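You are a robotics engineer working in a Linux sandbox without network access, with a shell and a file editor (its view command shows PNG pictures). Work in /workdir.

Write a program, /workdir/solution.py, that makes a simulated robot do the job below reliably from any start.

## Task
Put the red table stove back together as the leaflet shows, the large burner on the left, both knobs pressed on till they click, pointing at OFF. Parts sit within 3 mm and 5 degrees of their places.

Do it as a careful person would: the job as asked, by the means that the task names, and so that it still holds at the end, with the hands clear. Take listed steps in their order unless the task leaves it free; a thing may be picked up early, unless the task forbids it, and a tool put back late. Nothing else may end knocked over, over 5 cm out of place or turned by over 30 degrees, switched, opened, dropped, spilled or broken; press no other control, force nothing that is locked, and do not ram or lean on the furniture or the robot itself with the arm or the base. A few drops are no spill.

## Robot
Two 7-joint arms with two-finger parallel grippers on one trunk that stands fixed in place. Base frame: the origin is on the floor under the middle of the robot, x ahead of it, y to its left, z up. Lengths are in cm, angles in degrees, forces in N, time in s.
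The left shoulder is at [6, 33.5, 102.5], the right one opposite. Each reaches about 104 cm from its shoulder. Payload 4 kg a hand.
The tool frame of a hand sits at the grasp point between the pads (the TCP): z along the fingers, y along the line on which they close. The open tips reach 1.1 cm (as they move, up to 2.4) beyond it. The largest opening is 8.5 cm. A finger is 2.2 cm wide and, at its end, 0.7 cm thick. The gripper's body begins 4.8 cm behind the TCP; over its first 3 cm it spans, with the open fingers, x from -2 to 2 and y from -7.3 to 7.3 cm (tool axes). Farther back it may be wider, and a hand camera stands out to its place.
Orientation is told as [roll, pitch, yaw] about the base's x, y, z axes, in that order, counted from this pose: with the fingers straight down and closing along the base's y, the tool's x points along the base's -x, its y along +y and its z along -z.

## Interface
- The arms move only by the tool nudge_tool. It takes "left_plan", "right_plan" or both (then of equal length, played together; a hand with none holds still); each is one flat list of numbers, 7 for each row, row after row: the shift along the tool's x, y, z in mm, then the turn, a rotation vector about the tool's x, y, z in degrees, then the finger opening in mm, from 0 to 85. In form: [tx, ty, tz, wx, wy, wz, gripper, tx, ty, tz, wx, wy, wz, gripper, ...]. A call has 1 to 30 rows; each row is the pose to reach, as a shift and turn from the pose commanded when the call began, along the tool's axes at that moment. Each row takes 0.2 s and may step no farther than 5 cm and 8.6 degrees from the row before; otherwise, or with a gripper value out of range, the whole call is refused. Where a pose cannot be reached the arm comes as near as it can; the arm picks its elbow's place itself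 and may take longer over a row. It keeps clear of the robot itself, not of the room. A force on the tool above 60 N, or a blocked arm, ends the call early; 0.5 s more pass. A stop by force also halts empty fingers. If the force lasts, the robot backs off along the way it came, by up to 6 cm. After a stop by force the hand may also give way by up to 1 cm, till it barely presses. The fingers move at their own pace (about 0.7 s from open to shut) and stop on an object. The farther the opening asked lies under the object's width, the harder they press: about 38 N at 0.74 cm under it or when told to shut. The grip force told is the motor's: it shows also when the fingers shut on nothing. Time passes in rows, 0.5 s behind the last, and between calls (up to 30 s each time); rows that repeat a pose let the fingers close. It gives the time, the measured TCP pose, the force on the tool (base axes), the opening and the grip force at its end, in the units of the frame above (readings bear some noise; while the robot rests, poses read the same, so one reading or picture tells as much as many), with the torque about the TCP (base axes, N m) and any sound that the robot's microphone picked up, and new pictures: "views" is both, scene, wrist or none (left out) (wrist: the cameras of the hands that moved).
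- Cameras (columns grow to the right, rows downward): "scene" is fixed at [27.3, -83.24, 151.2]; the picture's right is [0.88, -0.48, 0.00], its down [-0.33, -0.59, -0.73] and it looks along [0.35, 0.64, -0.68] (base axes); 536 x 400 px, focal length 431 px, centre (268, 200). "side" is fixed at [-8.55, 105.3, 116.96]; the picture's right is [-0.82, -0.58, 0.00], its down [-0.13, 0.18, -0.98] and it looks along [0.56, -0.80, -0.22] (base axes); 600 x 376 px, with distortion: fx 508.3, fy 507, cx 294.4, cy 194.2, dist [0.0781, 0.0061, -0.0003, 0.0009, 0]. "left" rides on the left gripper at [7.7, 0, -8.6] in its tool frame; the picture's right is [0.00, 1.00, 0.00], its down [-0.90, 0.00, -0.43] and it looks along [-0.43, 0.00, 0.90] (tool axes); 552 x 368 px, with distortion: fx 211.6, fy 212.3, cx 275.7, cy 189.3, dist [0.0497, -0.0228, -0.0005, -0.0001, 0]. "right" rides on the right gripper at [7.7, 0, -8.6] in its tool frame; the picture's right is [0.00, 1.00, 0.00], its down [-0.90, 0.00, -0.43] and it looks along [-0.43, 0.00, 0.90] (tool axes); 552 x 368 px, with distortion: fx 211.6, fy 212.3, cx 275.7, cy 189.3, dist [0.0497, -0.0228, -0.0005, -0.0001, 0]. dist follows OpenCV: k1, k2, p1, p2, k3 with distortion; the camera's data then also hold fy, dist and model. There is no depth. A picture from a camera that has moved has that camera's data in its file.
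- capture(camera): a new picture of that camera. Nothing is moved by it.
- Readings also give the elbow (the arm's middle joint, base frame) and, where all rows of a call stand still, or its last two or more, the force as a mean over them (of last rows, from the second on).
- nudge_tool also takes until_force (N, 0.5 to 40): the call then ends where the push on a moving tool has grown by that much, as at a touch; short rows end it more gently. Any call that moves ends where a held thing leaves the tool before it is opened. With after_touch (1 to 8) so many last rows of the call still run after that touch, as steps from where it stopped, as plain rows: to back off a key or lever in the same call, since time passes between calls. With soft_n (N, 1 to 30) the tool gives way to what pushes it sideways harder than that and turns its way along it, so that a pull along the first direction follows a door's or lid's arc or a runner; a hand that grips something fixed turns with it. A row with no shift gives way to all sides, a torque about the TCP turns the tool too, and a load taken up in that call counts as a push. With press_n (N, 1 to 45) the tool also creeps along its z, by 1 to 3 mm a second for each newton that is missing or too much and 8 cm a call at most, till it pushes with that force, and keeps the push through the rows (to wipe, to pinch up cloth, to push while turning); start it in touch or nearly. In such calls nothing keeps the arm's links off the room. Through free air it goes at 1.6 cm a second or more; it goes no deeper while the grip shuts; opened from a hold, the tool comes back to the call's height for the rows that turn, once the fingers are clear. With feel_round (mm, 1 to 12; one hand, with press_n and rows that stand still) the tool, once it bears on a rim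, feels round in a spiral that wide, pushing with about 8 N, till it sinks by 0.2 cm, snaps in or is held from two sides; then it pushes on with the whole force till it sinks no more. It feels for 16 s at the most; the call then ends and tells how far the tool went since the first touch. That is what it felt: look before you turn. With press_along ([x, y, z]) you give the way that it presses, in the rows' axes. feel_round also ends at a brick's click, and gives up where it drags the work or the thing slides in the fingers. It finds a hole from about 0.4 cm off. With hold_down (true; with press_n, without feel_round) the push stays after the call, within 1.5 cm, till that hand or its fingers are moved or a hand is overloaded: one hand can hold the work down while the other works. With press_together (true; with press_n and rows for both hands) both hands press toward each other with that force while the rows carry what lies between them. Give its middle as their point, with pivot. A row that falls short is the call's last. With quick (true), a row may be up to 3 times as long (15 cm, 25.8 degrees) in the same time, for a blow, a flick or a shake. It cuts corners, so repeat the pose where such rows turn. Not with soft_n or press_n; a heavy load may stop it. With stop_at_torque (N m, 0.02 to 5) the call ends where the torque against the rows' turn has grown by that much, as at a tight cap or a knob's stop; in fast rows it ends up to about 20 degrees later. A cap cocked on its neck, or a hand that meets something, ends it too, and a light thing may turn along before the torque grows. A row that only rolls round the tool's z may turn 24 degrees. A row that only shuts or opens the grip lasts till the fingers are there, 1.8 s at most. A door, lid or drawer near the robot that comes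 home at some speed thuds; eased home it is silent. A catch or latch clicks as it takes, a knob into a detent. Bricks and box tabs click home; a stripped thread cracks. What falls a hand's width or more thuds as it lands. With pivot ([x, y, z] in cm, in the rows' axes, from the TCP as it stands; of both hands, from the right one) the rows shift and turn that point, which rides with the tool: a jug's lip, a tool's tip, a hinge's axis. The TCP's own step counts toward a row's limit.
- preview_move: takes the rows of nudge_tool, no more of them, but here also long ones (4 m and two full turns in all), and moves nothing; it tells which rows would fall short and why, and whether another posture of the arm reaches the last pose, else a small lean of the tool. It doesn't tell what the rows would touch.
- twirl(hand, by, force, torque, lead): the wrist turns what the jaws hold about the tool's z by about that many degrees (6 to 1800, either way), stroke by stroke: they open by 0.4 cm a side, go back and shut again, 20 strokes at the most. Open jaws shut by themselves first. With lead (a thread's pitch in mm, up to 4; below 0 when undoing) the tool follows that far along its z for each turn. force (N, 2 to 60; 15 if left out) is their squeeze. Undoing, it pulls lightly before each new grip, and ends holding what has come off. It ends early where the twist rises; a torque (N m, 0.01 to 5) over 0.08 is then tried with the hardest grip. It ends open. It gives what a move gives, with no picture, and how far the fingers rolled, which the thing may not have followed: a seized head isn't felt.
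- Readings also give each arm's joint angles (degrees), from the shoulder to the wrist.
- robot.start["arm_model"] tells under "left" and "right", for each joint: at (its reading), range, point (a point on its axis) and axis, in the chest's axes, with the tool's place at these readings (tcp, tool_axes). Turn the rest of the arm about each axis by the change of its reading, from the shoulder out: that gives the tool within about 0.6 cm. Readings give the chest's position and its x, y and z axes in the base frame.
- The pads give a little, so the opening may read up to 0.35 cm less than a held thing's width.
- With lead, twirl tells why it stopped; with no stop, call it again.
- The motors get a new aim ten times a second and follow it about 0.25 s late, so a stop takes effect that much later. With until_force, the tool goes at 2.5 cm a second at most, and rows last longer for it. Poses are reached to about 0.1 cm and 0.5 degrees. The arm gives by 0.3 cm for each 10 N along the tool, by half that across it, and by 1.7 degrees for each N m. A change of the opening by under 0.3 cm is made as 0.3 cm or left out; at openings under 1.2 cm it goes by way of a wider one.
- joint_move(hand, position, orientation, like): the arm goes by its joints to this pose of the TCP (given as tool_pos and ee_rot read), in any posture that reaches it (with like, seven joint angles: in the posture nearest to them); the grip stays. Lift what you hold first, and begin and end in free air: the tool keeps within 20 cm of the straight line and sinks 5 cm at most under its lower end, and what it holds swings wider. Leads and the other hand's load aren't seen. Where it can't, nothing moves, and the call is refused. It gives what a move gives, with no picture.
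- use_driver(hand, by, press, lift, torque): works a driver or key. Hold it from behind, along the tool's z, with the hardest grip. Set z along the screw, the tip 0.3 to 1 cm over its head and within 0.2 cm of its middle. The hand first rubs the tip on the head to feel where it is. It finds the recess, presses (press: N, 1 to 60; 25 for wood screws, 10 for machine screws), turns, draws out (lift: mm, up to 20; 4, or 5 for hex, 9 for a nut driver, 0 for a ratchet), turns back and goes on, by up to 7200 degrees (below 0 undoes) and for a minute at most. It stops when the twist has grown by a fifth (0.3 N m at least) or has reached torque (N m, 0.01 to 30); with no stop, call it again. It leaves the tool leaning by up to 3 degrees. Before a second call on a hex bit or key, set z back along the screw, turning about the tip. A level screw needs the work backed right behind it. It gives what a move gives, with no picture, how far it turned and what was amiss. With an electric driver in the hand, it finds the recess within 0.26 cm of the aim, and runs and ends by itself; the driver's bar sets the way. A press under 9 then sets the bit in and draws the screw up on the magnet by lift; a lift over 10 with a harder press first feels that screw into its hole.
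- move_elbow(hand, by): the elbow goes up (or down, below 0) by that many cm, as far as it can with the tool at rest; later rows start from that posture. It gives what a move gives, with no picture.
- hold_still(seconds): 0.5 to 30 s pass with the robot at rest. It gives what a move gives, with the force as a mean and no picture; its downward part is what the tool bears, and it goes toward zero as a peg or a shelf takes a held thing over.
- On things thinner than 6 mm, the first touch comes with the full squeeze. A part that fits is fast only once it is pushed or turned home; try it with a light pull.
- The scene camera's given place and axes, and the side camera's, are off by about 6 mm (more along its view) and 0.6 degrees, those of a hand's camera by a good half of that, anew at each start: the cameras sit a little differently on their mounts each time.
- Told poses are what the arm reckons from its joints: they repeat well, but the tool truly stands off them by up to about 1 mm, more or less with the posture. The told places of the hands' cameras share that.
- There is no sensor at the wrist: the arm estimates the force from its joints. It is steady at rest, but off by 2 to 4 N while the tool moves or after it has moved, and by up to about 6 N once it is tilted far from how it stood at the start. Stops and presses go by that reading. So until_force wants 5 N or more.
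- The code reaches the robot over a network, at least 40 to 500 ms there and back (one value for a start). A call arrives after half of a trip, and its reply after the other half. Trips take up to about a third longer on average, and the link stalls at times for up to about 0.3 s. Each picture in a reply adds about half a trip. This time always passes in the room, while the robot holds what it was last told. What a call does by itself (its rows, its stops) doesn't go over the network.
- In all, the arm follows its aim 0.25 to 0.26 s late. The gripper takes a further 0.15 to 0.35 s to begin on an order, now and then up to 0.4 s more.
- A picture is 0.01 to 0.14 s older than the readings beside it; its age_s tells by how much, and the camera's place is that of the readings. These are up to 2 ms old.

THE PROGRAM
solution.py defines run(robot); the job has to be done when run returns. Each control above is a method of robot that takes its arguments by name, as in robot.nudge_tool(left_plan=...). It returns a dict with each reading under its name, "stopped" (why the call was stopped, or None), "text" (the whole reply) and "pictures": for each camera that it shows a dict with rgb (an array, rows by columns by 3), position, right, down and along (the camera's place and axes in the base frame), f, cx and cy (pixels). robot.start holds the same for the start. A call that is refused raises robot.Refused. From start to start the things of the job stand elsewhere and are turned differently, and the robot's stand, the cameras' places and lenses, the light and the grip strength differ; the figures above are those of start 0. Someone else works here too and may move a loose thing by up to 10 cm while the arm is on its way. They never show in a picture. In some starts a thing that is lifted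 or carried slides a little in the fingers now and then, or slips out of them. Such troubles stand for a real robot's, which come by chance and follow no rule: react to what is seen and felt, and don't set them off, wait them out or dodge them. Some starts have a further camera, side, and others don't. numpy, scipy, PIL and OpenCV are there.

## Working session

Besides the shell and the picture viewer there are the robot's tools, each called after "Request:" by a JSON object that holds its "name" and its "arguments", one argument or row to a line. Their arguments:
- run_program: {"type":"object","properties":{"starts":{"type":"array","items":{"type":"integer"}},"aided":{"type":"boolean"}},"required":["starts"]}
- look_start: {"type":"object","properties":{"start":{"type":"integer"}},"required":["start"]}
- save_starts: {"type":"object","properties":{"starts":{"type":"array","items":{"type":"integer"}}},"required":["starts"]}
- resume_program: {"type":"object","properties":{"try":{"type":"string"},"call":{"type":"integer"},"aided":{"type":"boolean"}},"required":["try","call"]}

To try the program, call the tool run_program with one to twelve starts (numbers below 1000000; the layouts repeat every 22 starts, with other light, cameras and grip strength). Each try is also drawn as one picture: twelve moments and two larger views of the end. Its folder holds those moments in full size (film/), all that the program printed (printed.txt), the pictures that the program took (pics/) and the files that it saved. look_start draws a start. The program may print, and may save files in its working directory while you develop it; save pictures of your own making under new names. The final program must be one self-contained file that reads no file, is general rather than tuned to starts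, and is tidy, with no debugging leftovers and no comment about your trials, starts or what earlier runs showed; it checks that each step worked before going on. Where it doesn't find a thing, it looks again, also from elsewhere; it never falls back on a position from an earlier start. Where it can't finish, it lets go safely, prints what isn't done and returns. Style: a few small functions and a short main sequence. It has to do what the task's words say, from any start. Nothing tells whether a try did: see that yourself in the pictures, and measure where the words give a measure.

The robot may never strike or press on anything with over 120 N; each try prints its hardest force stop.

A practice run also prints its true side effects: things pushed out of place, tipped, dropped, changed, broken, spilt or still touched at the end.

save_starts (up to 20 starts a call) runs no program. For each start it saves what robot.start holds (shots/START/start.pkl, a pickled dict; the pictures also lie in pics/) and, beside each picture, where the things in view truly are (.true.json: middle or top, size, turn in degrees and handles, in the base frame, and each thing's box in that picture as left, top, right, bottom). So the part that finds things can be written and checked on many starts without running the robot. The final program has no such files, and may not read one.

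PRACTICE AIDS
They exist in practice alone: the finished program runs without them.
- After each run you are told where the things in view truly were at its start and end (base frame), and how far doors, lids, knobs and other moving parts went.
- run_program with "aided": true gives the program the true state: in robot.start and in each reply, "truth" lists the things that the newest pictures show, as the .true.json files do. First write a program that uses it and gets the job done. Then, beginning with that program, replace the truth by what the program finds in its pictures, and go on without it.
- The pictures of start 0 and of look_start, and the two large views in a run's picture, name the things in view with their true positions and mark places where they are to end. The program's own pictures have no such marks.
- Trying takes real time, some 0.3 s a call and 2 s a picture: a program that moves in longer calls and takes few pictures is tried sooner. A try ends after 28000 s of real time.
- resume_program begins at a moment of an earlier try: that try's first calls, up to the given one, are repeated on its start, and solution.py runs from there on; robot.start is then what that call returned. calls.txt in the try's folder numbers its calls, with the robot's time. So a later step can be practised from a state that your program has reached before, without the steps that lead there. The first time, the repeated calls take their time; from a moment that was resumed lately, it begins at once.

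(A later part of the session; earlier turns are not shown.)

```bash
cd /workdir && sed -n 760,1150p core.py
```

```text
    def parts(self):
        """The parts that are not in a hand."""
        held = [arm.load.part for arm in self.arms if arm.load]
        return [part for part in [*self.loose, *self.placed.values()] if part not in held]

    def surface(self, points, pad, but=None, axis=None):
        """The height of the highest thing within pad of each point, but for that part and what stands on that axis."""
        height = self.ground(points, pad)
        columns = [(apply(self.stove, spot + SEAT_HEIGHT * UP), 2.2) for spot in BURNERS.values()]
        columns += [(apply(self.stove, spot + SPINDLE_HEIGHT * UP), 0.6) for spot in SPINDLES.values()]
        columns += [(np.r_[part.middle[:2], part.top], part.kind.radius + 2 * part.in_doubt)
                    for part in self.parts() if part is not but]
        for top, radius in columns:
            if axis is None or norm(top[:2] - axis[:2]) > 1:
                height = np.maximum(height, top[2] * (norm(points[..., :2] - top[:2], axis=-1) < radius + pad))
        if self.leaflet:
            front, right, left = self.leaflet
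            x, y, _ = np.moveaxis(apply(inv(self.stove), points), -1, 0)
            face = self.stove[2, 3] - STOVE_HEIGHT + np.minimum(1.6 * (x - front + pad), 28)
            height = np.maximum(height, face * (right - pad < y) * (y < left + pad))
        return height

    def park_stance(self, arm):
        middle = self.stove[1, 3]
        return np.array([56, np.clip(48 * arm.sign, middle - 46, middle + 46), 104, 10 * arm.sign, 20, 0])

    def other(self, arm):
        return self.arms[arm is self.arms[0]]

    def park(self, arm):
        if norm((arm.stance - self.park_stance(arm))[:3]) > 3:
            self.travel(arm, self.park_stance(arm))
            if arm.reading[f"{arm.side}_joint angles"][5] < 0:
                arm.unfold()

    def over_things(self, path, hull, pad, margin):
        """The least height at each stance of the path that keeps the hull clear."""
        points = np.array([apply(hand_pose(stance), hull) for stance in path])
        heights = path[:, 2] + (self.surface(points, pad) + margin - points[..., 2]).max(axis=1)
        padded = np.pad(heights, 1, mode="edge")
        return np.max([padded[:-2], heights, padded[2:]], axis=0)

    def travel(self, arm, stance):
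        """Moves an empty hand, well over everything on the way, and bowing inward where its reach is short."""
        paths = []
        for bow in (0, 6, 12, 18):
            path = np.linspace(arm.stance, stance, 40)
            path[:, :3] -= np.outer(bow * np.sin(np.linspace(0, np.pi, 40)), toward(arm.bearing(stance)))
            least = self.over_things(path, hand_hull(max(arm.opening, arm.width)), 3, 2.5)
            least = np.minimum(np.maximum.accumulate(least), np.maximum.accumulate(least[::-1])[::-1])
            path[:, 2] = np.maximum(path[:, 2], least)
            paths.append((bow + 10 * np.maximum(arm.strain(path) - 1.5, 0).sum(), path))
            if paths[0][0] == 0:
                break
        arm.follow([*min(paths, key=lambda option: option[0])[1], stance])
        arm.raise_elbow()

    def route(self, arm, end):
        """A way for the held part that passes over as few other things as it can."""
        start = arm.stance
        feet = [(hand_pose(stance) @ arm.load.pose)[:3, 3] for stance in (start, end)]
        best = None
        for via in [np.mean(feet, axis=0), *apply(self.stove, grid(12, 42, 3) + [-6, 0, 0])]:
            corners = np.array([feet[0], via, feet[1]])
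            marks = np.r_[0, np.cumsum(norm(np.diff(corners[:, :2], axis=0), axis=1) + 1e-3)]
            track = np.transpose([np.interp(np.linspace(0, marks[-1], 50), marks, c) for c in corners.T])
            path = np.linspace(start, end, 50)
            swing = (path[:, 3] - start[3])[:, None]
            lever = start[:3] - feet[0]
            path[:, :2] = (track + lever * np.cos(np.radians(swing))
                           + np.cross(UP, lever) * np.sin(np.radians(swing)))[:, :2]
            fall = self.surface(track, arm.load.part.kind.radius + 1.5) - self.ground(track)
            cost = marks[-1] * np.mean(1 + fall + 5 * arm.strain(path))
            if best is None or cost < best[0]:
                best = cost, path
        return best[1]

    def carry(self, arm, stance):
        """Takes the held part, low and slowly, to just over that stance."""
        disc = grid(1, 1, 1 / 3)
        kind = arm.load.part.kind
        underside = apply(arm.load.pose, np.r_[kind.radius * disc[norm(disc, axis=1) < 1.06], kind.hull()])
        path = self.route(arm, stance)
        path[:, 2] = self.over_things(path, np.r_[underside, hand_hull(arm.width)], 2,
                                      0.8 + 0.3 * kind.radius + arm.load.sag)
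        arm.follow(path, pace=1.8)

    def look(self, arm, point, distance, heading, tilt):
        """A view of the point from that far above, with the hand tilted about as asked."""
        def stance_at(tilt):
            slant = np.radians(max(0, tilt - 28))
            eye = point + distance * (np.cos(slant) * UP - np.sin(slant) * toward(heading))
            return np.r_[apply(hand_pose(np.r_[eye, heading, tilt, 0]), -CAMERA), heading, tilt, 0]

        stance = min((stance_at(other) for other in (tilt, *range(4, 66, 2))),
                     key=lambda stance: abs(stance[4] - tilt) + 100 * arm.strain(raised(stance, 1)))
        stance[2] = max(stance[2], self.over_things(stance[None], hand_hull(WIDE_OPEN), 1, 1.5)[0])
        self.park(self.other(arm))
        arm.opening = WIDE_OPEN
        self.travel(arm, stance)
        return arm.view()


# ---------------------------------------------------------------- finding the stove and the parts

def balance_colours(arm, view):
    """Scales the camera's colours so that the table's wood looks the same to both."""
    points = np.r_[view.eye[:2] + [6, 0], USUAL_TABLE_HEIGHT] + grid(14, 16, 0.5)
    index = view.index(points)
    colours = view.rgb[index][view.seen[index] > 0]
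    wooden = (colours[:, 1] > 0.65 * colours[:, 0]) & (colours[:, 2] < 0.9 * colours[:, 1])
    if wooden.mean() > 0.2:
        arm.balance = arm.balance * WOOD / np.median(colours[wooden], axis=0)


def red_slab(views):
    """The pose of the largest red top in the views, or None."""
    centre, half, step = np.array([75, 0, USUAL_TABLE_HEIGHT + STOVE_HEIGHT]), 60, 0.5
    red = colours_at(views, centre + grid(half, half, step))[:, RED].reshape(int(2 * half / step) + 1, -1)
    mask = cv2.morphologyEx(np.uint8(red > 0.4), cv2.MORPH_OPEN, np.ones((5, 5), np.uint8))
    outlines = cv2.findContours(mask, cv2.RETR_EXTERNAL, cv2.CHAIN_APPROX_SIMPLE)[0]
    outline = max(outlines, key=cv2.contourArea, default=None)
    if outline is None or cv2.contourArea(outline) * step ** 2 < 400:
        return None
    middle, _, angle = cv2.minAreaRect(outline)
    return upright(centre + np.r_[np.array(middle) * step - half, 0], wrap(angle, 90))


def find_stove(cell, views):
    """Finds the stove roughly by its colour, then by its two burner seats."""
    for arm in cell.arms * 2:
        cell.stove = red_slab(views)
        if cell.stove is None:
            arm.follow([np.array([60, 14 * arm.sign, 106, -15 * arm.sign, 30, 0])])
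            views.append(arm.view())
            arm.unfold()
            continue
        middle = apply(cell.stove, np.mean(list(BURNERS.values()), axis=0))
        views.append(cell.look(arm, middle, 28, 0, 25))
        seats = [locate(views[-1:], SEATS[size], cell.stove @ upright(spot), lying(2)) for size, spot in BURNERS.items()]
        if all(seat is not None for seat in seats):
            left, right = (seat[:3, 3] for seat in seats)
            if abs(norm(left - right) - norm(BURNERS["large"] - BURNERS["small"])) < 1.5:
                yaw = np.degrees(np.arctan2(right[0] - left[0], left[1] - right[1]))
                cell.stove = upright((left + right) / 2, yaw) @ upright([-BURNERS["large"][0], 0, 0])
                return
    raise GiveUp("the stove was not found")


def sightings(view, stove):
    """The seats and OFF labels in a view: their places in the stove's frame and where they seem to be."""
    for size, spot in BURNERS.items():
        seat = locate([view], SEATS[size], stove @ upright(spot), lying(0.9))
        if seat is not None and view.seen[view.index(apply(seat, SEATS[size].face[:, :3]))].all():
            yield spot + SEAT_HEIGHT * UP, seat[:3, 3] + SEAT_HEIGHT * UP
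    for spot in SPINDLES.values():
        label = locate_label(view, stove @ upright(spot + LABEL_FROM_SPINDLE))
        if label is not None:
            yield spot + LABEL_FROM_SPINDLE, label


def calibrate(cell, arm):
    """Works out how the hand's camera sits on its mount, and where the stove is, from views of the stove."""
    def direction(point, eye, axes):
        ray = axes @ (point - eye)
        return 220 * ray[:2] / ray[2]

    def misfit(x):
        stove = cell.stove @ upright(x[6:9], x[9])
        errors = [direction(apply(stove, spot), *remounted(*told, x[:6])) - seen for spot, told, seen in marks]
        return np.r_[np.ravel(errors), x[:6], 15 * (stove[2, 3] - STOVE_HEIGHT - USUAL_TABLE_HEIGHT)]

    marks = []
    looks = ((-1, -3, 20, 0, 35), (-1, 0, 25, -50, 25), (-4, 5, 15, 10, 36), (-2, 3, 18, 55, 20), (-4, 0, 16, 10, 12))
    for shift in (0, 3):
        for x, y, distance, swing, tilt in looks:
            point = apply(cell.stove, np.array([x - shift, y * arm.sign, 0]))
            view = cell.look(arm, point, distance + shift, arm.bearing(point) + swing * arm.sign, tilt)
            marks += [(spot, view.told, direction(place, view.eye, view.axes))
                      for spot, place in sightings(view, cell.stove)]
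        result = least_squares(misfit, np.zeros(10), loss="cauchy", f_scale=0.7)
        if np.sum(norm(result.fun[:-7].reshape(-1, 2), axis=1) < 1.5) >= 11:
            arm.mount, cell.stove = result.x[:6], cell.stove @ upright(result.x[6:9], result.x[9])
            return
    raise GiveUp(f"the {arm.side} hand's camera could not be calibrated")


def spot_parts(cell, views, kinds):
    """The loose parts that the views show, at most one for each of the kinds."""
    step, half = 0.3, (30, WORK_HALF_WIDTH + 2)
    feet = apply(cell.stove, grid(*half, step) + [3, 0, 0])
    feet[:, 2] = cell.ground(feet)
    covered = np.float32(colours_at(views, feet + UP)[:, :RED].sum(-1) > 0.35).reshape(-1, int(2 * half[0] / step) + 1)
    taken = [apply(cell.stove, spot) for spot in (*BURNERS.values(), *SPINDLES.values())]
    free = np.all([norm(feet[:, :2] - place[:2], axis=1) > 1.5 for place in taken], axis=0)
    candidates = []
    for kind in dict.fromkeys(kinds):
        stencil = np.zeros((41, 41), np.float32)
        stencil[tuple(np.int32(np.round(kind.shape.face[:, 1::-1] / step) + 20).T)] = 1
        places = feet[free & (cv2.filter2D(covered, -1, stencil / stencil.sum()).ravel() > 0.4)]
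        scores = likeness(views, Shape(kind.shape.rims[::2], kind.shape.face), upright(places))
        for _ in range(5 if len(places) else 0):
            around = places[scores.argmax()] + grid(step, step, step / 3)
            fine = likeness(views, kind.shape, upright(around))
            candidates.append((fine.max(), kind, around[fine.argmax()]))
            scores[norm(places - around[fine.argmax()], axis=1) < 3] = 0
    parts, kinds = [], list(kinds)
    for score, kind, foot in sorted(candidates, key=lambda candidate: -candidate[0]):
        if score > 0.2 and kind in kinds and all(norm(foot - part.pose[:3, 3]) > 0.7 * max(kind.radius, part.kind.radius) + 1
                                                 for part in parts):
            kinds.remove(kind)
            parts.append(Part(kind, best_yaw(views, kind.shape, upright(foot))))
    return parts


def spot_leaflet(cell, views):
    """The front, right and left edge of the leaflet's foot behind the stove, in the stove's frame."""
    points = grid(7, 31, 0.5) + [STOVE_HALF[0] + 9, 0, -STOVE_HEIGHT]
    places = apply(cell.stove, points)
    paper = colours_at(views, places)[:, PALE] > 0.6
    for part in cell.loose:
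        paper &= norm(places - part.pose[:3, 3], axis=1) > part.kind.radius + 2
    if paper.sum() < 100:
        return None
    front = np.percentile(points[paper, 0], 1)
    foot = points[paper & (points[:, 0] < front + 4), 1]
    return front, foot.min(), foot.max()


def merged(known, spotted, kinds):
    """The spotted parts, in doubt where they have moved, and the known ones that were not spotted, in doubt too."""
    parts, rest = [], sorted(known, key=lambda part: not part.in_doubt)
    for part in spotted:
        same = [old for old in rest if old.kind.name == part.kind.name and norm(old.middle - part.middle) < 1]
        parts.append(same[0] if same else Part(part.kind, part.pose, in_doubt=bool(known)))
        rest = [old for old in rest if old is not parts[-1]]
    for old in rest:
        if sum(part.kind.name == old.kind.name for part in parts) < sum(kind.name == old.kind.name for kind in kinds):
            parts.append(Part(old.kind, old.pose, in_doubt=True))
    return parts


def survey(cell):
    """Looks over the whole table, each time from other places, for the parts that are still to be put on."""
    views, shift = [], (0, 5, -4)[cell.surveys % 3]
    cell.surveys += 1
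    for arm in cell.arms:
        for x, y, height, heading, tilt in ((-17, -6, 30, -25, 18), (-17, 16, 32, -10, 15),
                                            (3, 38, 37, 0, 28), (-11, 42, 36, 0, 15)):
            point = apply(cell.stove, np.array([x + shift / 2, (y - shift) * arm.sign, -STOVE_HEIGHT]))
            views.append(cell.look(arm, point, height, heading * arm.sign, tilt))
    kinds = [step.kind for step in cell.steps_left()]
    cell.loose = merged(cell.loose, spot_parts(cell, views, kinds), kinds)
    cell.leaflet = cell.leaflet or spot_leaflet(cell, views)


# ---------------------------------------------------------------- choosing a grasp

@dataclass
class Plan:
    cost: float
    arm: Arm
    grip: Grip
    tilt: float
    pick_heading: float
    place_heading: float
    goal: np.ndarray


AWKWARD, IMPOSSIBLE = 100, 5000


def awkwardness(cell, arm, part, pose, stances, opening):
    """A cost for holding the part near that pose in each stance: reach, twist and nearness to other things."""
    points = np.array([apply(hand_pose(stance), hand_hull(opening)) for stance in stances])
    twist, roll = np.abs(wrap(stances[:, 3] - arm.bearing(pose[:3, 3]))), np.abs(stances[:, 5])
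    crowded = (stances[:, 1] - cell.park_stance(cell.other(arm))[1]) * arm.sign < 22
    astray = (np.abs(apply(inv(cell.stove), points)[..., 1]) > WORK_HALF_WIDTH).any(axis=1)
    strain = np.maximum(arm.strain(stances), arm.strain(raised(stances, 7)))
    sunk = (cell.ground(points) - points[..., 2]).max(axis=1)
    contorted = (twist > 125) | (roll > 55) | (np.abs(stances[:, 4] - 15) > 56)
    cost = (0.1 * twist + 0.5 * np.maximum(roll - 20, 0) + 60 * astray + 100 * np.maximum(sunk - 0.15, 0)
            + 100 * strain + IMPOSSIBLE * (contorted | crowded | (strain > 0)))
    for pad, penalty in ((0.2, 150), (0.6, 25), (1.3, 8)):
        tops = cell.surface(points, pad, but=part, axis=pose[:3, 3])
        depth = ((tops > apply(pose, part.kind.hull())[:, 2].min() + 0.4) * (tops + pad - points[..., 2])).max(axis=1)
        cost += penalty * (depth > 0) * (1 + depth / 3)
    return cost


def choose_plan(cell, part, grips, goals, tilts=range(10, 56, 5)):
    """The easiest way to take the part to one of the goals, if possible one that has not been tried."""
    def costs_at(pose):
        headings = wrap(yaw_of(pose) + np.arange(0, 360, grip.step))
        stances = np.array([grip.stance(pose, heading, tilt) for heading in headings])
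        return headings, awkwardness(cell, arm, part, pose, stances, grip.opening)

    plans = []
    for arm, grip, tilt in product(cell.arms, grips, tilts):
        picks, pick_costs = costs_at(part.pose)
        pick_costs += 7 * sum(np.abs(wrap(picks - old.pick_heading)) < 25 for old in part.tried if old.arm is arm)
        for goal in goals:
            places, place_costs = costs_at(goal)
            swing = places - picks[:, None]
            costs = (pick_costs[:, None] + place_costs + 0.02 * np.abs(swing)
                     + 0.3 * np.abs(wrap(yaw_of(part.pose) + swing - yaw_of(goal), part.kind.period)))
            pick, place = np.unravel_index(costs.argmin(), costs.shape)
            plans.append(Plan(costs.min() + 0.5 * abs(tilt - 15), arm, grip, tilt, picks[pick], places[place], goal))
    return min(plans, key=lambda plan: plan.cost)


def handy_spots(cell, part, near):
    """A few free places for the part on the table, close to the robot and to that point."""
    places = grid(12, 45, 3) + [TABLE_FRONT + 19.5, 0, -STOVE_HEIGHT]
    feet = apply(cell.stove, places[places[:, 0] > TABLE_FRONT + part.kind.radius])
    free = feet[cell.surface(feet, part.kind.radius + 2.5, but=part) <= feet[:, 2] + 0.1]
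    return sorted(free, key=lambda foot: norm((foot - near)[:2]) + 1.5 * foot[0])[:3]


# ---------------------------------------------------------------- handling a part

def look_closely(cell, plan, pose, heading, height, aside=0):
    point = pose[:3, 3] + height * UP + aside * toward(heading + 90)
    return cell.look(plan.arm, point, 15.5, heading, plan.tilt)


def aim_at(cell, plan, step):
    """Measures the step's goal from where the hand will put the part."""
    for aside in (0, 3, -3):
        if step.landmark is None:
            view = look_closely(cell, plan, plan.goal, plan.place_heading, 0, aside)
            label = locate_label(view, cell.stove @ upright(step.spot + LABEL_FROM_SPINDLE), (0.65, 0.6, 0.6))
            axis = None if label is None else label - cell.stove[:3, :3] @ LABEL_FROM_SPINDLE
        else:
            guess = cell.stove @ upright(step.spot + step.landmark_level * UP)
            view = look_closely(cell, plan, guess, plan.place_heading, step.landmark.face[0, 2], aside)
            found = locate([view], step.landmark, guess, lying(0.3), colour=0)
            axis = None if found is None else found[:3, 3]
        if axis is not None:
            cell.aims[step] = make_pose(np.r_[axis[:2], plan.goal[2, 3]], plan.goal[:3, :3])
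            return
    raise Setback("its place is not as it should be")


def measure_load(arm):
    """Measures anew how the held part sits in the fingers. Gives how far it has shifted."""
    load, view = arm.load, arm.view()
    pinch = hand_pose(arm.stance * [1, 1, 1, 1, 0, 1])
    pinch[:3, 3] = apply(arm.pose, np.array([0.4, 0, fingertip(arm.width) - 0.4]))
    for play in np.outer((1, 3), load.grip.play):
        pose = locate([view], load.part.kind.shape, arm.pose @ load.gripped, play, pinch, span=0, colour=0)
        if pose is not None:
            before, load.pose = load.pose, inv(arm.pose) @ pose
            return norm((load.pose - before)[:3, 3])
    if load.grip.back or load.grip.side:
        load.sag = 1.2 * load.part.kind.radius
        raise Setback("it has swung round in the fingers")
    return 0


def clear_of(stance, distance):
    """The stance drawn back, up and along the roll of the fingers."""
    return stance + np.r_[-distance * hand_pose(stance * [1, 1, 1, 1, 0, 1])[:3, 2], 0, 0, 0]


def measure_part(cell, plan, part):
    """Measures a lying part from where the hand will grip it. Gives the heading to grip it by."""
    view = look_closely(cell, plan, part.pose, plan.pick_heading, part.kind.height)
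    pose = locate([view], part.kind.shape, part.pose, lying(0.5), span=180 if part.kind is KNOB else 20, colour=0)
    turn = 180 if pose is None else wrap(yaw_of(pose) - yaw_of(part.pose))
    if abs(turn) > 25:
        raise Setback("it is not where it was")
    part.pose = pose
    return plan.pick_heading + turn


def pick_up(cell, plan, part):
    """Grips and lifts the part."""
    arm, grip = plan.arm, plan.grip
    part.tried.append(plan)
    heading = measure_part(cell, plan, part) if lean_of(part.pose) < STEEP else plan.pick_heading
    grasp = grip.stance(part.pose, heading, plan.tilt)
    approach = clear_of(grasp, 2.5 if plan.cost < AWKWARD else 7)
    cell.park(cell.other(arm))
    arm.opening = grip.opening
    cell.travel(arm, approach)
    arm.settle(approach)
    arm.follow([grasp], pace=0.5, until_force=10)
    if arm.stance[2] > grasp[2] + 0.3:
        raise Setback("the fingers met something")
    arm.grip(grip)
```

```bash
cd /workdir && sed -n 1150,1520p core.py
```

```text
    arm.grip(grip)
    arm.take(part, grip)
    arm.follow([raised(arm.stance, 1.2)], pace=0.5)
    if -50 < plan.tilt < 70:
        measure_load(arm)


def let_go(arm):
    grip = arm.load.grip
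    arm.unload()
    arm.set_fingers(grip.opening - 0.2 * (grip.width > 1))
    arm.follow([clear_of(arm.stance, 2.5)], pace=1)


def set_down(cell, arm, pose):
    """Puts the held part down on the table in that pose. One that hangs is drawn backward till it lies flat."""
    part, stance = arm.load.part, stance_of(pose @ inv(arm.load.pose))
    outward = (pose[:3, 3] - stance[:3]) * [1, 1, 0] / part.kind.radius
    cell.carry(arm, stance + np.r_[arm.load.sag * outward, 0, 0, 0])
    arm.follow([raised(stance, -0.1 - lean_of(pose) / 50)], pace=0.3, until_force=7)
    let_go(arm)
    part.pose = pose


def put_aside(cell, arm):
    """Sets the held part down on a free spot, as upright as the arm can hold it there. One that will
    tip back is laid so that the next grip can turn it farther."""
    load, level, options = arm.load, stance_of(inv(arm.load.pose)), []
    solid, way = np.r_[apply(load.pose, load.part.kind.hull()), hand_hull(arm.width)], np.sign(level[4])
    for spot, lean in product(handy_spots(cell, load.part, arm.stance[:3]), range(0, 121, 6)):
        stances = np.array([(0, 0, 0, heading, level[4] - way * lean, level[5]) for heading in range(-120, 121, 20)])
        for stance in stances:
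            hand = hand_pose(stance)
            stance[:3] = spot - np.r_[(hand @ load.pose)[:2, 3], apply(hand, solid)[:, 2].min()]
        costs = (lean + 10 * arm.strain(np.linspace(arm.stance, stances, 8)).max(axis=0)
                 + awkwardness(cell, arm, load.part, upright(spot), stances, load.grip.opening))
        if lean > TIPPING:
            next_grips = stances * [1, 1, 1, 1, 0, 1] + [0, 0, 1, 0, 15 - 40 * way, 0]
            costs += AWKWARD + awkwardness(cell, arm, load.part, upright(spot), next_grips, load.grip.opening) / 50
        options += zip(costs, stances)
    if not options:
        raise Setback("there is no room to put it down")
    set_down(cell, arm, hand_pose(min(options, key=lambda option: option[0])[1]) @ load.pose)


def sideways(arm, camera_angle, origin):
    """A frame whose z points to the arm's side and whose x is turned that far from upward to forward."""
    x, z = toward(90 - camera_angle)[[0, 2, 1]], toward(90 * arm.sign)
    return make_pose(origin, np.c_[x, np.cross(z, x), z])


def exchange(giver, taker):
    """The hands meet, fingers crossed, and the part changes hands."""
    part, outward = giver.load.part, toward(90 * taker.sign)
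    grip = part.kind.other_side.grips[0]
    offer = sideways(giver, 125, MEETING) @ hand_pose(stance_for(giver.load, np.eye(4), 0))
    grasp = sideways(taker, 35, MEETING - (part.kind.height + 0.3) * outward) @ hand_pose(grip.stance(np.eye(4), 0, 10))
    taker.opening = grip.opening
    taker.glide(upright(12 * outward) @ grasp)
    giver.glide(upright(-12 * outward) @ offer)
    giver.settle(stance_of(offer))
    taker.settle(stance_of(upright(3.5 * outward) @ grasp))
    if taker.follow([stance_of(grasp)], pace=0.5, until_force=12):
        raise Setback("the hands did not meet as they should")
    taker.grip(grip)
    giver.unload()
    part.turn_over()
    taker.take(part, grip)


def hand_over(cell, giver):
    """Passes a part that is held upside down to the other hand, which takes it by its top."""
    taker = cell.other(giver)
    cell.carry(giver, cell.park_stance(giver))
    cell.park(giver)
    try:
        exchange(giver, taker)
    finally:
        for arm in sorted(cell.arms, key=lambda arm: arm.load is not None):
            if not arm.load:
                arm.set_fingers(WIDE_OPEN)
            if arm.stance[1] * arm.sign < 8:
                arm.follow([arm.stance + np.r_[12 * toward(90 * arm.sign), 0, 0, 0]], pace=2)
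            arm.glide(hand_pose(cell.park_stance(arm)))
    measure_load(taker)
    return taker


def stance_for(load, goal, heading):
    """The stance near that heading which holds the part upright at the goal."""
    turn = wrap(heading - stance_of(goal @ inv(load.pose))[3])
    return stance_of(goal @ upright(0 * UP, turn - wrap(turn, load.part.kind.period)) @ inv(load.pose))


def sits(pose, goal, slack=0.3, rise=0.3):
    """Whether a part in that pose is in its place, or no more than rise over it."""
    error = inv(goal) @ pose
    return norm(error[:2, 3]) < slack and -0.3 < error[2, 3] < rise and lean_of(error) < 7


def line_up(arm, goal, heading):
    """Holds the part level, just over its place. Gives the stance in which it will be home."""
    gap = arm.load.part.kind.depth + 0.35
    measure_load(arm)
    for _ in range(3):
        arm.settle(raised(stance_for(arm.load, goal, heading), gap))
        if measure_load(arm) < 0.1:
            break
    arm.settle(raised(stance_for(arm.load, goal, heading), gap))
    return stance_for(arm.load, goal, heading)


def insert(cell, plan, step):
    """Lowers the held part into its place, and presses it on if it has to snap. Further tries are
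    aimed a little along the camera's line of sight, which is what a picture tells least well."""
    arm, goal = plan.arm, cell.goal(step)
    cell.carry(arm, stance_for(arm.load, goal, plan.place_heading))
    clear = arm.stance[2]
    sight = (apply(arm.pose, CAMERA) - goal[:3, 3]) * [1, 1, 0]
    for shift in (0, 0.16, -0.16):
        stance = line_up(arm, upright(shift * sight / norm(sight)) @ goal, plan.place_heading)
        arm.follow([raised(stance, -0.1)], pace=0.25, until_force=7)
        if arm.stance[2] - stance[2] > 0.45 * step.kind.depth:
            arm.press_down(10, 5, feel_round=4)
        measure_load(arm)
        entered = sits(arm.pose @ arm.load.pose, goal, rise=(0.75 if step.snaps else 0.5) * step.kind.depth)
        if entered and (not step.snaps or any(arm.press_down(force, 15) for force in (32, 42))):
            return
        arm.follow([np.r_[arm.stance[:2], clear, arm.stance[3:]]], pace=0.5)
    raise Setback("it did not go in")


def free_hands(cell):
    """Puts down whatever a hand still holds, opens the fingers and lifts them off."""
    for arm in cell.arms:
        with suppress(Setback):
            if arm.load:
                put_aside(cell, arm)
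        with suppress(Setback):
            if arm.load:
                arm.follow([raised(arm.stance, -10)], pace=0.5, until_force=7)
                arm.unload()
        if arm.opening < WIDE_OPEN:
            with suppress(Setback):
                arm.set_fingers(min(arm.width + 1.2, WIDE_OPEN))
            with suppress(Setback):
                arm.follow([raised(arm.stance, 7)], pace=2)


# ---------------------------------------------------------------- the job

def look_around(cell, point, distance, sides):
    """Views of a point by the nearer hand, one from each of these sides."""
    arm = min(cell.arms, key=lambda arm: norm(arm.shoulder - point))
    return [cell.look(arm, point + 0.3 * distance * toward(side), distance, arm.bearing(point), 20) for side in sides]


def is_home(cell, step):
    """Whether the step's part is seen sitting in its place."""
    goal = cell.goal(step)
    for sides in ((-90, 90), (-140, 140)):
        views = look_around(cell, goal[:3, 3] + step.kind.height * UP, 15.5, np.array(sides, float))
        pose = locate(views, step.kind.shape, goal, (0.15, 0.15, 0.02, 0.3, 0.3, 5))
        if pose is not None and sits(pose, goal, 0.4) and abs(wrap(yaw_of(pose) - yaw_of(goal), step.kind.period)) < 4.5:
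            return True
    return False


def lifts_to_rest(cell, part, points):
    """How far these points of a part have to rise to rest on the ground, and on what else lies there."""
    return [(floor - points[..., 2]).max(axis=-1) for floor in (cell.ground(points, -1), cell.surface(points, 0, part))]


def resting_places(cell, part, kind, leans, scatter):
    """Shifts and turns, drawn at random, that lay a part at rest with these leans round where it is thought to be."""
    random, count = np.random.default_rng(0), len(leans)
    turns = (Rotation.from_rotvec(leans[:, None] * toward(random.uniform(0, 360, count)), degrees=True)
             * Rotation.from_rotvec(random.uniform(0, kind.period, (count, 1)) * UP, degrees=True))
    scatter = np.where((leans > 0) & (leans < 60), scatter / 2, scatter)[:, None]
    feet = part.middle + scatter * random.normal(size=(count, 3)) - turns.apply(kind.height / 2 * UP)
    low, high = lifts_to_rest(cell, part, apply(make_pose(feet, turns.as_matrix()), kind.bearing_points()))
    feet[:, 2] += low + (high - low) * random.uniform(-0.6, 1, count).clip(0)
    return np.c_[feet, turns.as_rotvec(degrees=True)]


def likely_poses(cell, views, kind, shape, places):
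    """A few poses near these places, not sunk in the ground, where the shape fits the edges and its colour stands out."""
    def promise(changes):
        poses = motion(changes)
        middles = upright(poses[:, :3, 3] + kind.height / 2 * poses[:, :3, 2])
        contrast = np.mean([view.colour_match(shape.face, poses) - view.colour_match(halo, middles) for view in views], 0)
        sunk = cell.ground(middles[:, :3, 3], -1) - apply(poses, kind.bearing_points())[..., 2].min(axis=1)
        return likeness(views, shape, poses) + 0.15 * contrast - 0.5 * np.maximum(sunk - 0.1, 0)

    halo = patch(shape.face[0, 3], [kind.radius + 0.9], 0, range(0, 360, 45))
    best = fittest(promise, places, np.r_[0.3, 0.3, 0.3, 5, 5, 5], (2, 1.5, 1, 1, 0.7, 0.5, 0.3), brood=12)
    return motion(best[np.sort(np.unique(best[:, :3].round(), axis=0, return_index=True)[1])[:8]])


def ways_to_lie(cell, views, part, kind, toppled, scatter):
    """The poses, face up or toppled, in which the views may show a part of that kind, each with its evidence."""
    shape, least, most = (kind.side_view, 65, 135) if toppled else (kind.shape, -55, 80)
    places = resting_places(cell, part, kind, np.linspace(least, most, 30000).clip(0), scatter)
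    for start in likely_poses(cell, views, kind, shape, places):
        pose = locate(views, shape, start, (0.25, 0.25, 0.15, 4, 4, 8), span=180, draws=800)
        if pose is None or not least - 3 < lean_of(pose) < most + 5:
            continue
        ground = cell.ground(pose[:3, 3])
        if abs(pose[2, 3] - ground) < 0.8 and lean_of(pose) < 15:
            flat = locate(views, shape, upright(np.r_[pose[:2, 3], ground], yaw_of(pose)), lying(0.2), draws=800)
            if flat is not None:
                yield 1.25 * evidence(views, shape, flat), Part(kind, flat)
        low, high = lifts_to_rest(cell, part, apply(pose, kind.bearing_points()))
        if pose[2, 3] > ground + 0.1 and low < 0.5 and high > -0.6:
            weight = evidence(views, shape, pose) + toppled * max(0, evidence(views, kind.shape, pose)) / 2
            yield weight, Part(kind, upright(max(low, -0.08) * UP) @ pose)


def likeliest_way(cell, views, part, scatter):
    """How the views most likely show a part near where it is thought to be, and the evidence for it."""
    others = [other for other in cell.parts()
              if other is not part and (other in cell.loose or other.kind.name == part.kind.name)]
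    best = 0, part
    for toppled, kind in product((False, True), filter(None, (part.kind, part.kind.other_side))):
        if not toppled or (kind.side_view and best[0] < PLAINLY_SEEN):
            for weight, way in ways_to_lie(cell, views, part, kind, toppled, scatter):
                if weight > best[0] and all(norm(way.middle - other.middle) > 1.3 for other in others):
                    best = weight, way
    return best


def views_from_outside(cell, part, turn):
    """Three views of where a part is thought to be, from the side that is away from the stove."""
    x, y, _ = apply(inv(cell.stove), part.middle)
    outward = yaw_of(cell.stove) + (90 * np.sign(y) if abs(y) - STOVE_HALF[1] > -x - STOVE_HALF[0] else 180)
    point = np.r_[part.middle[:2], cell.ground(part.middle) + part.kind.height]
    return look_around(cell, point, 17 + part.kind.radius, outward + turn + np.array([-70, 0, 70]))


def search(cell, part, turn):
    """Looks for a part round where it was. Where it is not plainly seen, the best guess gets a second look."""
    last_known = part.kind, part.pose
    for enough, side, scatter in ((PLAINLY_SEEN, turn, 4 + 0.4 * part.kind.radius), (FAIRLY_SEEN, 15 - turn / 2, 1.2)):
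        weight, way = likeliest_way(cell, views_from_outside(cell, part, side), part, scatter)
        part.kind, part.pose, part.in_doubt = way.kind, way.pose, weight < enough
        if not HARDLY_SEEN < weight < enough:
            break
    if part.in_doubt:
        part.kind, part.pose = last_known


def find(cell, step, turn):
    """The loose part for this step. One that is in doubt is looked for where it was, then everywhere."""
    def choice():
        return max((part for part in cell.loose if part.kind.name == step.kind.name), default=None,
                   key=lambda part: (part.in_doubt, part.pose[1, 3] * step.spot[1]))

    for everywhere in (False, True):
        if everywhere:
            survey(cell)
        part = choice()
        if part and part.in_doubt:
            search(cell, part, turn + 40 * everywhere)
        if part and not part.in_doubt:
            return part
    raise Setback("it was not found")


def set_right(cell, part):
    """Puts a part that has fallen over upright on the table."""
    if part.kind.upside_down and lean_of(part.pose) > 45:
        part.turn_over()
    tilts = range(5, 46, 5) if part.kind.upside_down else range(-115, 150, 8)
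    plan = choose_plan(cell, part, part.kind.turning_grips or part.kind.grips, [part.pose], tilts)
    pick_up(cell, plan, part)
    put_aside(cell, hand_over(cell, plan.arm) if part.kind.upside_down else plan.arm)
    part.in_doubt = True
    cell.park(plan.arm)


def bring_nearer(cell, part, plan):
    """Moves a part that is hard to take to its goal to a handier spot. Gives the plan from there on."""
    spots = [upright(spot, yaw_of(plan.goal)) for spot in handy_spots(cell, part, (part.middle + plan.goal[:3, 3]) / 2)]
    detour = spots and plan.cost > AWKWARD and choose_plan(cell, part, part.kind.turning_grips or part.kind.grips, spots)
    if not detour or detour.cost > plan.cost - 60:
        return plan
    pick_up(cell, detour, part)
    set_down(cell, detour.arm, upright(detour.goal[:3, 3], yaw_of(part.pose) + detour.place_heading - detour.pick_heading))
    return choose_plan(cell, part, part.kind.grips, [plan.goal])


def put_on(cell, step, part):
    """One try at putting the part in its place."""
    if not step.snaps and sits(part.pose, cell.goal(step)) and is_home(cell, step):
        return
    plan = bring_nearer(cell, part, choose_plan(cell, part, step.kind.grips, [cell.goal(step)]))
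    if norm((part.pose - plan.goal)[:2, 3]) > 2 * part.kind.radius + 2:
        aim_at(cell, plan, step)
    pick_up(cell, plan, part)
    insert(cell, plan, step)
    let_go(plan.arm)
    if not is_home(cell, step):
        raise Setback("it does not sit right")


def install(cell, step):
    """Does one step, looking again after each setback."""
    for count in range(ATTEMPTS):
        part = None
        try:
            part = find(cell, step, turn=40 * (count % 3 - 1))
            if part.kind.upside_down or lean_of(part.pose) > STEEP:
                print(f"{step.name}: it has fallen over; setting it right")
                set_right(cell, part)
                continue
            put_on(cell, step, part)
            cell.loose.remove(part)
            cell.placed[step] = Part(step.kind, cell.goal(step))
            return
        except Setback as setback:
            print(f"{step.name}: {setback}; looking again")
            free_hands(cell)
            if part:
                part.in_doubt = True
    raise GiveUp(f"the {step.name} could not be put on")


def get_ready(cell):
    """Unfolds the arms, finds the stove and calibrates the hand cameras on it."""
    views = []
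    for arm in cell.arms:
        arm.unfold()
    for arm in cell.arms:
        view = arm.view()
        balance_colours(arm, view)
        views.append(arm.redrawn(view))
    find_stove(cell, views)
    for arm in cell.arms:
        calibrate(cell, arm)


def stand_back(cell):
    free_hands(cell)
    for arm in cell.arms:
        with suppress(Setback):
            if cell.stove is not None:
                cell.park(arm)


def run(robot):
    cell = Cell(robot, leaflet_steps())
    try:
        get_ready(cell)
        for step in cell.steps:
            install(cell, step)
    except (GiveUp, Setback, robot.Refused) as reason:
        print(f"Stopping: {reason}")
    stand_back(cell)
    left = [step.name for step in cell.steps_left()]
    print("Not done: " + ", ".join(left) if left else "The stove is together.")
```

```bash
cd /workdir && cat lg.sh && cat dev.py | head -150 && cat rv.py && ls runs | tail -20
```

```text
#!/bin/bash
# lg.sh run from to
awk -F'[][ ]' -v a=$2 -v b=$3 '$2>=a && $2<=b' runs/$1/log.txt | sed 's/burner //; s/drip //; s/yaw -\?0.0 //; s/np.float64//g; s/  */ /g' | cut -c1-${4:-190}


# ================= dev hooks (not part of the final program)
import pickle, time, sys
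np.set_printoptions(precision=2, suppress=True, linewidth=200)
LOG = dict(views=[], fits=[], calls=[], truth=[])
LINES = []
STATE = dict(truth=[], n=0, t=0)
_print = print
def note(*a):
    open('live.txt', 'a').write('[%d %.0fs] ' % (STATE['n'], STATE['t']) + ' '.join(str(x) for x in a) + '\n')
    LINES.append('[%d %.0fs] ' % (STATE['n'], STATE['t']) + ' '.join(str(x) for x in a))
def print(*a):
    note('>>>', *a)
    if 'test drop' not in a[0]: _print('[%d]' % STATE['n'], *a)
class Spy:
    def __init__(s, robot): s._r = robot; s.start = robot.start; s.Refused = robot.Refused
    def __getattr__(s, name):
        def call(**kw):
            w0 = time.time(); r = getattr(s._r, name)(**kw); STATE[name] = STATE.get(name, 0) + time.time() - w0; STATE['n'] += 1; STATE['t'] = r.get('time', STATE['t'])
            tr = r.get('truth')
            if tr:
                tr = tr['things'] if isinstance(tr, dict) else tr; names = {t['name'] for t in tr}
                STATE['truth'] = tr + [t for t in STATE['truth'] if t['name'] not in names or ('knob' in t['name'] and sum(u['name'] == t['name'] for u in tr) < 2 and min(norm(np.array(u['centre']) - t['centre']) for u in tr if u['name'] == t['name']) > 5)]
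                STATE['truth'] = STATE['truth'][:22]
            if name == 'joint_move': note('  swing', kw['hand'], np.round(kw['position']), np.round(r[kw['hand'] + '_joint angles']))
            if name == 'nudge_tool' and sys._getframe(2).f_code.co_name == 'glide':
                h = [k for k in kw if 'plan' in k][0][:-5]; note('  glide', h, np.round(r[h + '_tool_pos'], 1), np.round(r[h + '_joint angles']), r[h + '_elbow'])
            ex = [l for l in r['text'].split('\n') if l and not l.startswith(('left_', 'right_', 'chest', 'time')) and 'joints allow' not in l]
            opts = {k: v for k, v in kw.items() if 'plan' not in k and k != 'press_along'}
            if name == 'move_elbow': ex = ['ELBOW']
            if ex and name != 'capture': note('  text', opts, [e[:95] for e in ex])
            LOG['calls'].append((name, kw, {k: v for k, v in r.items() if k not in ('pictures', 'truth')}))
            return r
        return call
_vi = View.__init__
def _view_init(s, picture, mount, balance, hidden):
    _vi(s, picture, mount, balance, hidden); s.id = len(LOG['views'])
    LOG['views'].append(dict(position=picture['position'], along=picture['along'], mount=mount, balance=balance, hidden=hidden, truth=STATE['truth'], call=STATE['n']))
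View.__init__ = _view_init
def _kinds(): return list(dict.fromkeys(k for s in _steps() for k in (s.kind, s.kind.other_side) if k))
_steps, _install = leaflet_steps, install
def install(cell, step):
    if any(w in step.name for w in __SKIP__): return
    if not DROP.get('full') and DROP.get('only') and DROP['only'] not in step.kind.name and not (DROP['only'] in ('crown', 'cap') and 'cup' in step.name) and not (DROP['only'] == 'cap' and 'crown' in step.name) and not (DROP['only'] == 'support' and 'ring' in step.name): return
    try: _install(cell, step)
    except GiveUp as e:
        if not DROP['on']: raise
        print('GAVE UP %s' % e)
def _name(shape):
    for k in _kinds():
        if k.shape is shape: return k.name + '^' * k.upside_down, k
    for n, s in SEATS.items():
        if s is shape: return n + ' seat', None
    return 'rim', None
def _true(kind, p):
    c = [t for t in STATE['truth'] if (kind.name in t['name'] and not (kind is KNOB and 'bezel' in t['name']))]
    return min(c, key=lambda t: norm(np.array(t['centre']) - p)) if c else None
def _err(kind, pose):
    mid = apply(pose, UP * kind.height / 2); t = _true(kind, mid)
    if t is None: return ''
    off = {90: 45, 360: 90}.get(kind.period, 0)
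    return 'err %s yaw %.1f lean %.1f/%s' % (mid - t['centre'], wrap(yaw_of(pose) - t['yaw'] - off, kind.period), lean_of(pose), t['tilt'])
_fit, _locate, _last = fit, locate, []
def fit(*a):
    r = _fit(*a); _last.append(r); return r
def locate(views, shape, guess, spread, pivot=None, span=20, **kw):
    del _last[:]; r = _locate(views, shape, guess, spread, pivot, span, **kw)
    p, share, _ = max(_last, key=lambda x: x[1] + (r is not None and x[0] is r)); name, kind = _name(shape); who = sys._getframe(1).f_code.co_name.replace('measure_load', 'in_hand')
    sc = likeness(views, shape, p[None])[0]; col = views[0].colour_match(shape.face, p)
    LOG['fits'].append(dict(views=[v.id for v in views], name=name, shape=(shape.rims, shape.face, shape.spokes, shape.marks), pose=p, share=share, spread=spread, pivot=pivot, span=span, kw=kw, who=who, score=sc, guess=guess, ok=r is not None))
    if who not in ('sightings', 'ways_to_lie'):
        note('  fit', who, name, 'v%d' % views[0].id, 'sc %.2f sh %.2f col %.1f' % (sc, share, col), 'mv', (p - guess)[:3, 3], _err(kind, p) if kind else '', '' if r is not None else 'NONE')
    return r
def _wrap(name, show):
    f = globals()[name]
    def g(*a, **k):
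        t0 = time.process_time(); r = f(*a, **k); show(r, time.process_time() - t0, *a); return r
    globals()[name] = g
_wrap('calibrate', lambda r, t, cell, arm: note('calib', arm.side, arm.mount, cell.stove[:3, 3], '%.2f' % yaw_of(cell.stove), arm.balance))
_wrap('survey', lambda r, t, cell, *a: note('survey %.1fs' % t, cell.leaflet, len(cell.loose), [(p.kind.name, p.pose[:3, 3].round(1).tolist(), _err(p.kind, p.pose)) for p in cell.loose if _true(p.kind, p.pose[:3, 3]) is None or norm(apply(p.pose, UP * p.kind.height / 2) - _true(p.kind, p.pose[:3, 3])['centre']) > .4]))
_wrap('choose_plan', lambda p, t, cell, part, *a: note('PLAN', part.kind.name, 'cost %.0f' % p.cost, p.arm.side, 'tilt', p.tilt, 'h %.0f->%.0f' % (p.pick_heading, p.place_heading), 'roll', p.grip.roll, '%.1fs' % t))
_wrap('search', lambda r, t, cell, part, *a: note('  search %.0fs' % t, part.kind.name, 'DOUBT' if part.in_doubt else 'UD'[1 - part.kind.upside_down], _err(part.kind, part.pose), part.middle))
_wrap('exchange', lambda r, t, g, a: note('  exchanged', a.width, a.reading[a.side + '_contact_force'], g.reading[g.side + '_contact_force']))
_wrap('aim_at', lambda g, t, cell, plan, step: note('  aim', (cell.goal(step) - plan.goal)[:3, 3]))
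_follow = Arm.follow
def _f(s, stances, pace=4.0, **o):
    r = _follow(s, stances, pace, **o); e = s.stance - stances[-1]
    if (o and r) or norm(e[:3]) > .4 or norm(e[3:]) > 1.5: note('  follow', sys._getframe(1).f_code.co_name, o, 'off', e, 'F', s.reading[s.side + '_contact_force'], 'w', s.width)
    return r
Arm.follow = _f
DROP = dict(on=__DROP__, armed=None, rng=np.random.default_rng(__SEED__), done=set())
def _drop(arm):
    part = arm.load.part; grip = arm.load.grip; DROP['armed'] = None; DROP['done'].add(DROP['step']); arm.unload(); arm.set_fingers(grip.opening)
    note('DROP', part.kind.name, part.pose[:3, 3]); raise Setback('test drop')
def _edge_drop(cell, step, part):
    rng = np.random.default_rng([__SEED__, len(DROP['done']), int(abs(part.pose[0, 3]))]); r = part.kind.radius; h = STOVE_HALF + rng.uniform(0.1, 0.8 * r)
    feet = [np.array([-h[0], y, 0]) for y in np.arange(-19, 20, 2.) if r > 4 or rng.random() < .5] + [np.array([x, s * h[1], 0]) for x in np.arange(-9, 8, 2.) for s in (-1, 1)]
    feet = apply(cell.stove, np.array(feet))
    gap = [min(min(norm(f[:2] - p.pose[:2, 3]) - p.kind.radius - r for p in cell.parts() if p is not part), 3) - 0.02 * norm(f - part.pose[:3, 3]) for f in feet]
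    goal = upright(feet[np.argmax(gap)], yaw_of(part.pose))
    plan = choose_plan(cell, part, part.kind.turning_grips or part.kind.grips, [goal]); arm = plan.arm
    pick_up(cell, plan, part)
    cell.carry(arm, stance_of(upright(goal[:3, 3], yaw_of(part.pose) + plan.place_heading - plan.pick_heading) @ inv(arm.load.pose)))
    _drop(arm)
_put_on, _line_up, _carry = put_on, line_up, Cell.carry
def put_on(cell, step, part):
    DROP['step'] = step
    if DROP.get('only', '') not in step.kind.name: return _put_on(cell, step, part)
    if DROP['on'] == 2 and step not in DROP['done']: _edge_drop(cell, step, part)
    if DROP['on'] and step not in DROP['done'] and not DROP['armed']:
        DROP['rng'] = np.random.default_rng([__SEED__, len(DROP['done']), int(abs(part.pose[0, 3]))]); DROP['armed'] = DROP['rng'].choice(['carry', 'carry', 'carry', 'hover'])
    return _put_on(cell, step, part)
def line_up(arm, goal, heading):
    r = _line_up(arm, goal, heading)
    if DROP['armed'] == 'hover': _drop(arm)
    return r
def _f2(s, stances, pace=4.0, **o):
    if DROP['armed'] == 'carry' and sys._getframe(1).f_code.co_name == 'carry':
        path = np.array([s.stance, *stances]); m = np.r_[0, np.cumsum(norm(np.diff(path[:, :3], axis=0), axis=1) + 1e-6)]
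        cut = np.linspace(0, DROP['rng'].random() ** .6 * m[-1], 60)[1:]
        _follow(s, list(np.transpose([np.interp(cut, m, c) for c in path.T])), pace); _drop(s)
    r = _follow(s, stances, pace, **o); e = s.stance - stances[-1]
    if (o and r) or norm(e[:3]) > .4 or norm(e[3:]) > 1.5: note('  follow', sys._getframe(1).f_code.co_name, o, 'off', e, 'F', s.reading[s.side + '_contact_force'], 'w', s.width)
    return r
Arm.follow = _f2
_ALL = _kinds()
class _P(pickle.Pickler):
    def persistent_id(s, o): return _ALL.index(o) if isinstance(o, Kind) else 'robot' if isinstance(o, Spy) else o.__name__ if isinstance(o, type) and globals().get(o.__name__) is o and o.__name__ != 'Rotation' else None
def _dump(cell):
    for a in cell.arms: a.reading = {k: v for k, v in a.reading.items() if k not in ('pictures', 'truth')}
    _P(open('state_%d.pkl' % STATE['n'], 'wb')).dump((cell, DROP, STATE['truth']))
def _load(robot, path):
    u = pickle.Unpickler(open(path, 'rb')); u.persistent_load = lambda i: robot if i == 'robot' else globals()[i] if isinstance(i, str) else _ALL[i]
    cell, drop, STATE['truth'] = u.load(); DROP['done'] = drop['done']; STATE['n'] = int(path.split('_')[-1][:-4]); return cell
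_find = find
def find(cell, *a, **k):
    if STATE['n'] > STATE.setdefault('n0', STATE['n']) + DROP.get('cap', 330 if DROP['on'] else __CAP__): raise GiveUp('dev cap')
    _dump(cell); return _find(cell, *a, **k)
_run = run
if __RESUME__:
    def _run(robot):
        global Cell, get_ready
        cell = _load(robot, '/workdir/runs/' + __RESUME__); cell.steps, steps = cell.steps_left(), cell.steps
        Cell, get_ready = lambda *a: cell, lambda cell: None
        _run0(robot)
_run0 = run
def run(robot):
    w0 = time.time()
    import os; note('cwd', os.getcwd())
"""Offline access to a run's views. usage: rv.py run out view...  (draws fits of those views)"""
import sys, glob, json, pickle, numpy as np, cv2
from PIL import Image
import core
from core import *
np.set_printoptions(precision=2,suppress=True,linewidth=200)
KINDS={k.name:k for k in dict.fromkeys(s.kind for s in leaflet_steps())}
def rundir(r):
    g=glob.glob(f'runs/{r}') or sorted(glob.glob(f'runs/{r}*')); return g[0]
class Run:
    def __init__(s,r):
        s.d=rundir(r); s.L=pickle.load(open(s.d+'/log.pkl','rb')); s.cache={}
        s.pics=[(f,json.load(open(f))) for f in sorted(glob.glob(s.d+'/pics/*.json')) if 'true' not in f and ('left' in f or 'right' in f)]
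        s.order={}; k=-1; last=None; s.files=[]
        for v in s.L['views']:
            if v['call']!=last:
                j=k+1
                while j<len(s.pics) and norm(np.array(s.pics[j][1]['position'])-v['position'])>0.02: j+=1
                if j<len(s.pics): k=j
            last=v['call']; s.files.append(s.pics[k])
    def picture(s,i):
        f,c=s.files[i]; c=dict(c); c['rgb']=np.array(Image.open(f[:-5]+'.png').convert('RGB')); return c
    def view(s,i):
        v=s.L['views'][i]; w=View(s.picture(i),v['mount'],v['balance'],v['hidden']); w.id=i; w.truth=v['truth']; return w
def crop(v,centre,half,size=300,shape=None,pose=None,mask=True,gain=1,extra=()):
    c=v.pixel(np.array(centre[:3])); h=half*v.picture['f']/((centre[:3]-v.eye)@v.axes[2]); k=size/2/h
    M=np.array([[k,0,size/2-k*c[0]],[0,k,size/2-k*c[1]]])
    im=v.rgb*gain
    if mask: im=im+(1-v.seen[...,None])*np.float32([0,0,60])
    im=np.uint8(np.clip(cv2.warpAffine(np.float32(im),M,(size,size),flags=cv2.INTER_CUBIC),0,255))
    for sh,po,col in ([(shape,pose,(0,255,0))] if shape is not None else [])+list(extra):
        P,_=v.outline(np.r_[sh.rims,sh.spokes],po)
        for q in v.pixel(P)@M[:,:2].T+M[:,2]: cv2.circle(im,(int(round(q[0]*16)),int(round(q[1]*16))),14,col,-1,cv2.LINE_AA,4)
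    return im
def label(im,t):
    cv2.putText(im,t,(3,12),0,0.42,(255,255,0),1,cv2.LINE_AA); return im
def tile(ims,cols,out):
    h,w=max(i.shape[0] for i in ims),max(i.shape[1] for i in ims); W=np.zeros((h*((len(ims)+cols-1)//cols),w*cols,3),np.uint8)
    for k,i in enumerate(ims): W[k//cols*h:k//cols*h+i.shape[0],k%cols*w:k%cols*w+i.shape[1]]=i
    Image.fromarray(W).save(out)
def shape_of(name):
    if name in KINDS: return KINDS[name].shape
    if 'seat' in name: return SEATS[name.split()[0]]
if __name__=='__main__':
    R=Run(sys.argv[1]); ims=[]
    for i in map(int,sys.argv[3:]):
        v=R.view(i); fs=[f for f in R.L['fits'] if i in f['views'] and f['who']!='sightings']
        if not fs: ims.append(label(cv2.resize(R.picture(i)['rgb'],(320,213)),f'v{i}'))
        for f in fs[:2]:
            sh=Shape(*f['shape']) if 'shape' in f else shape_of(f['name']); r=np.abs(sh.rims[:,:2]).max() if sh else 7
            ims.append(label(crop(v,f['pose'][:3,3]+UP,r*1.25+1.2,320,sh,f['pose']),f"v{i} {f['who']} {f['name']} {f['share']:.2f}"))
    tile(ims,4,sys.argv[2])
028_start1011
028_start1012
028_start1015
028_start1026
028_start1036
028_start502
028_start508
028_start554
029_start2001
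029_start2002
029_start2003
029_start2004
029_start3001
029_start3002
029_start3003
029_start3004
029_start3005
029_start3006
029_start3007
029_start3008
```

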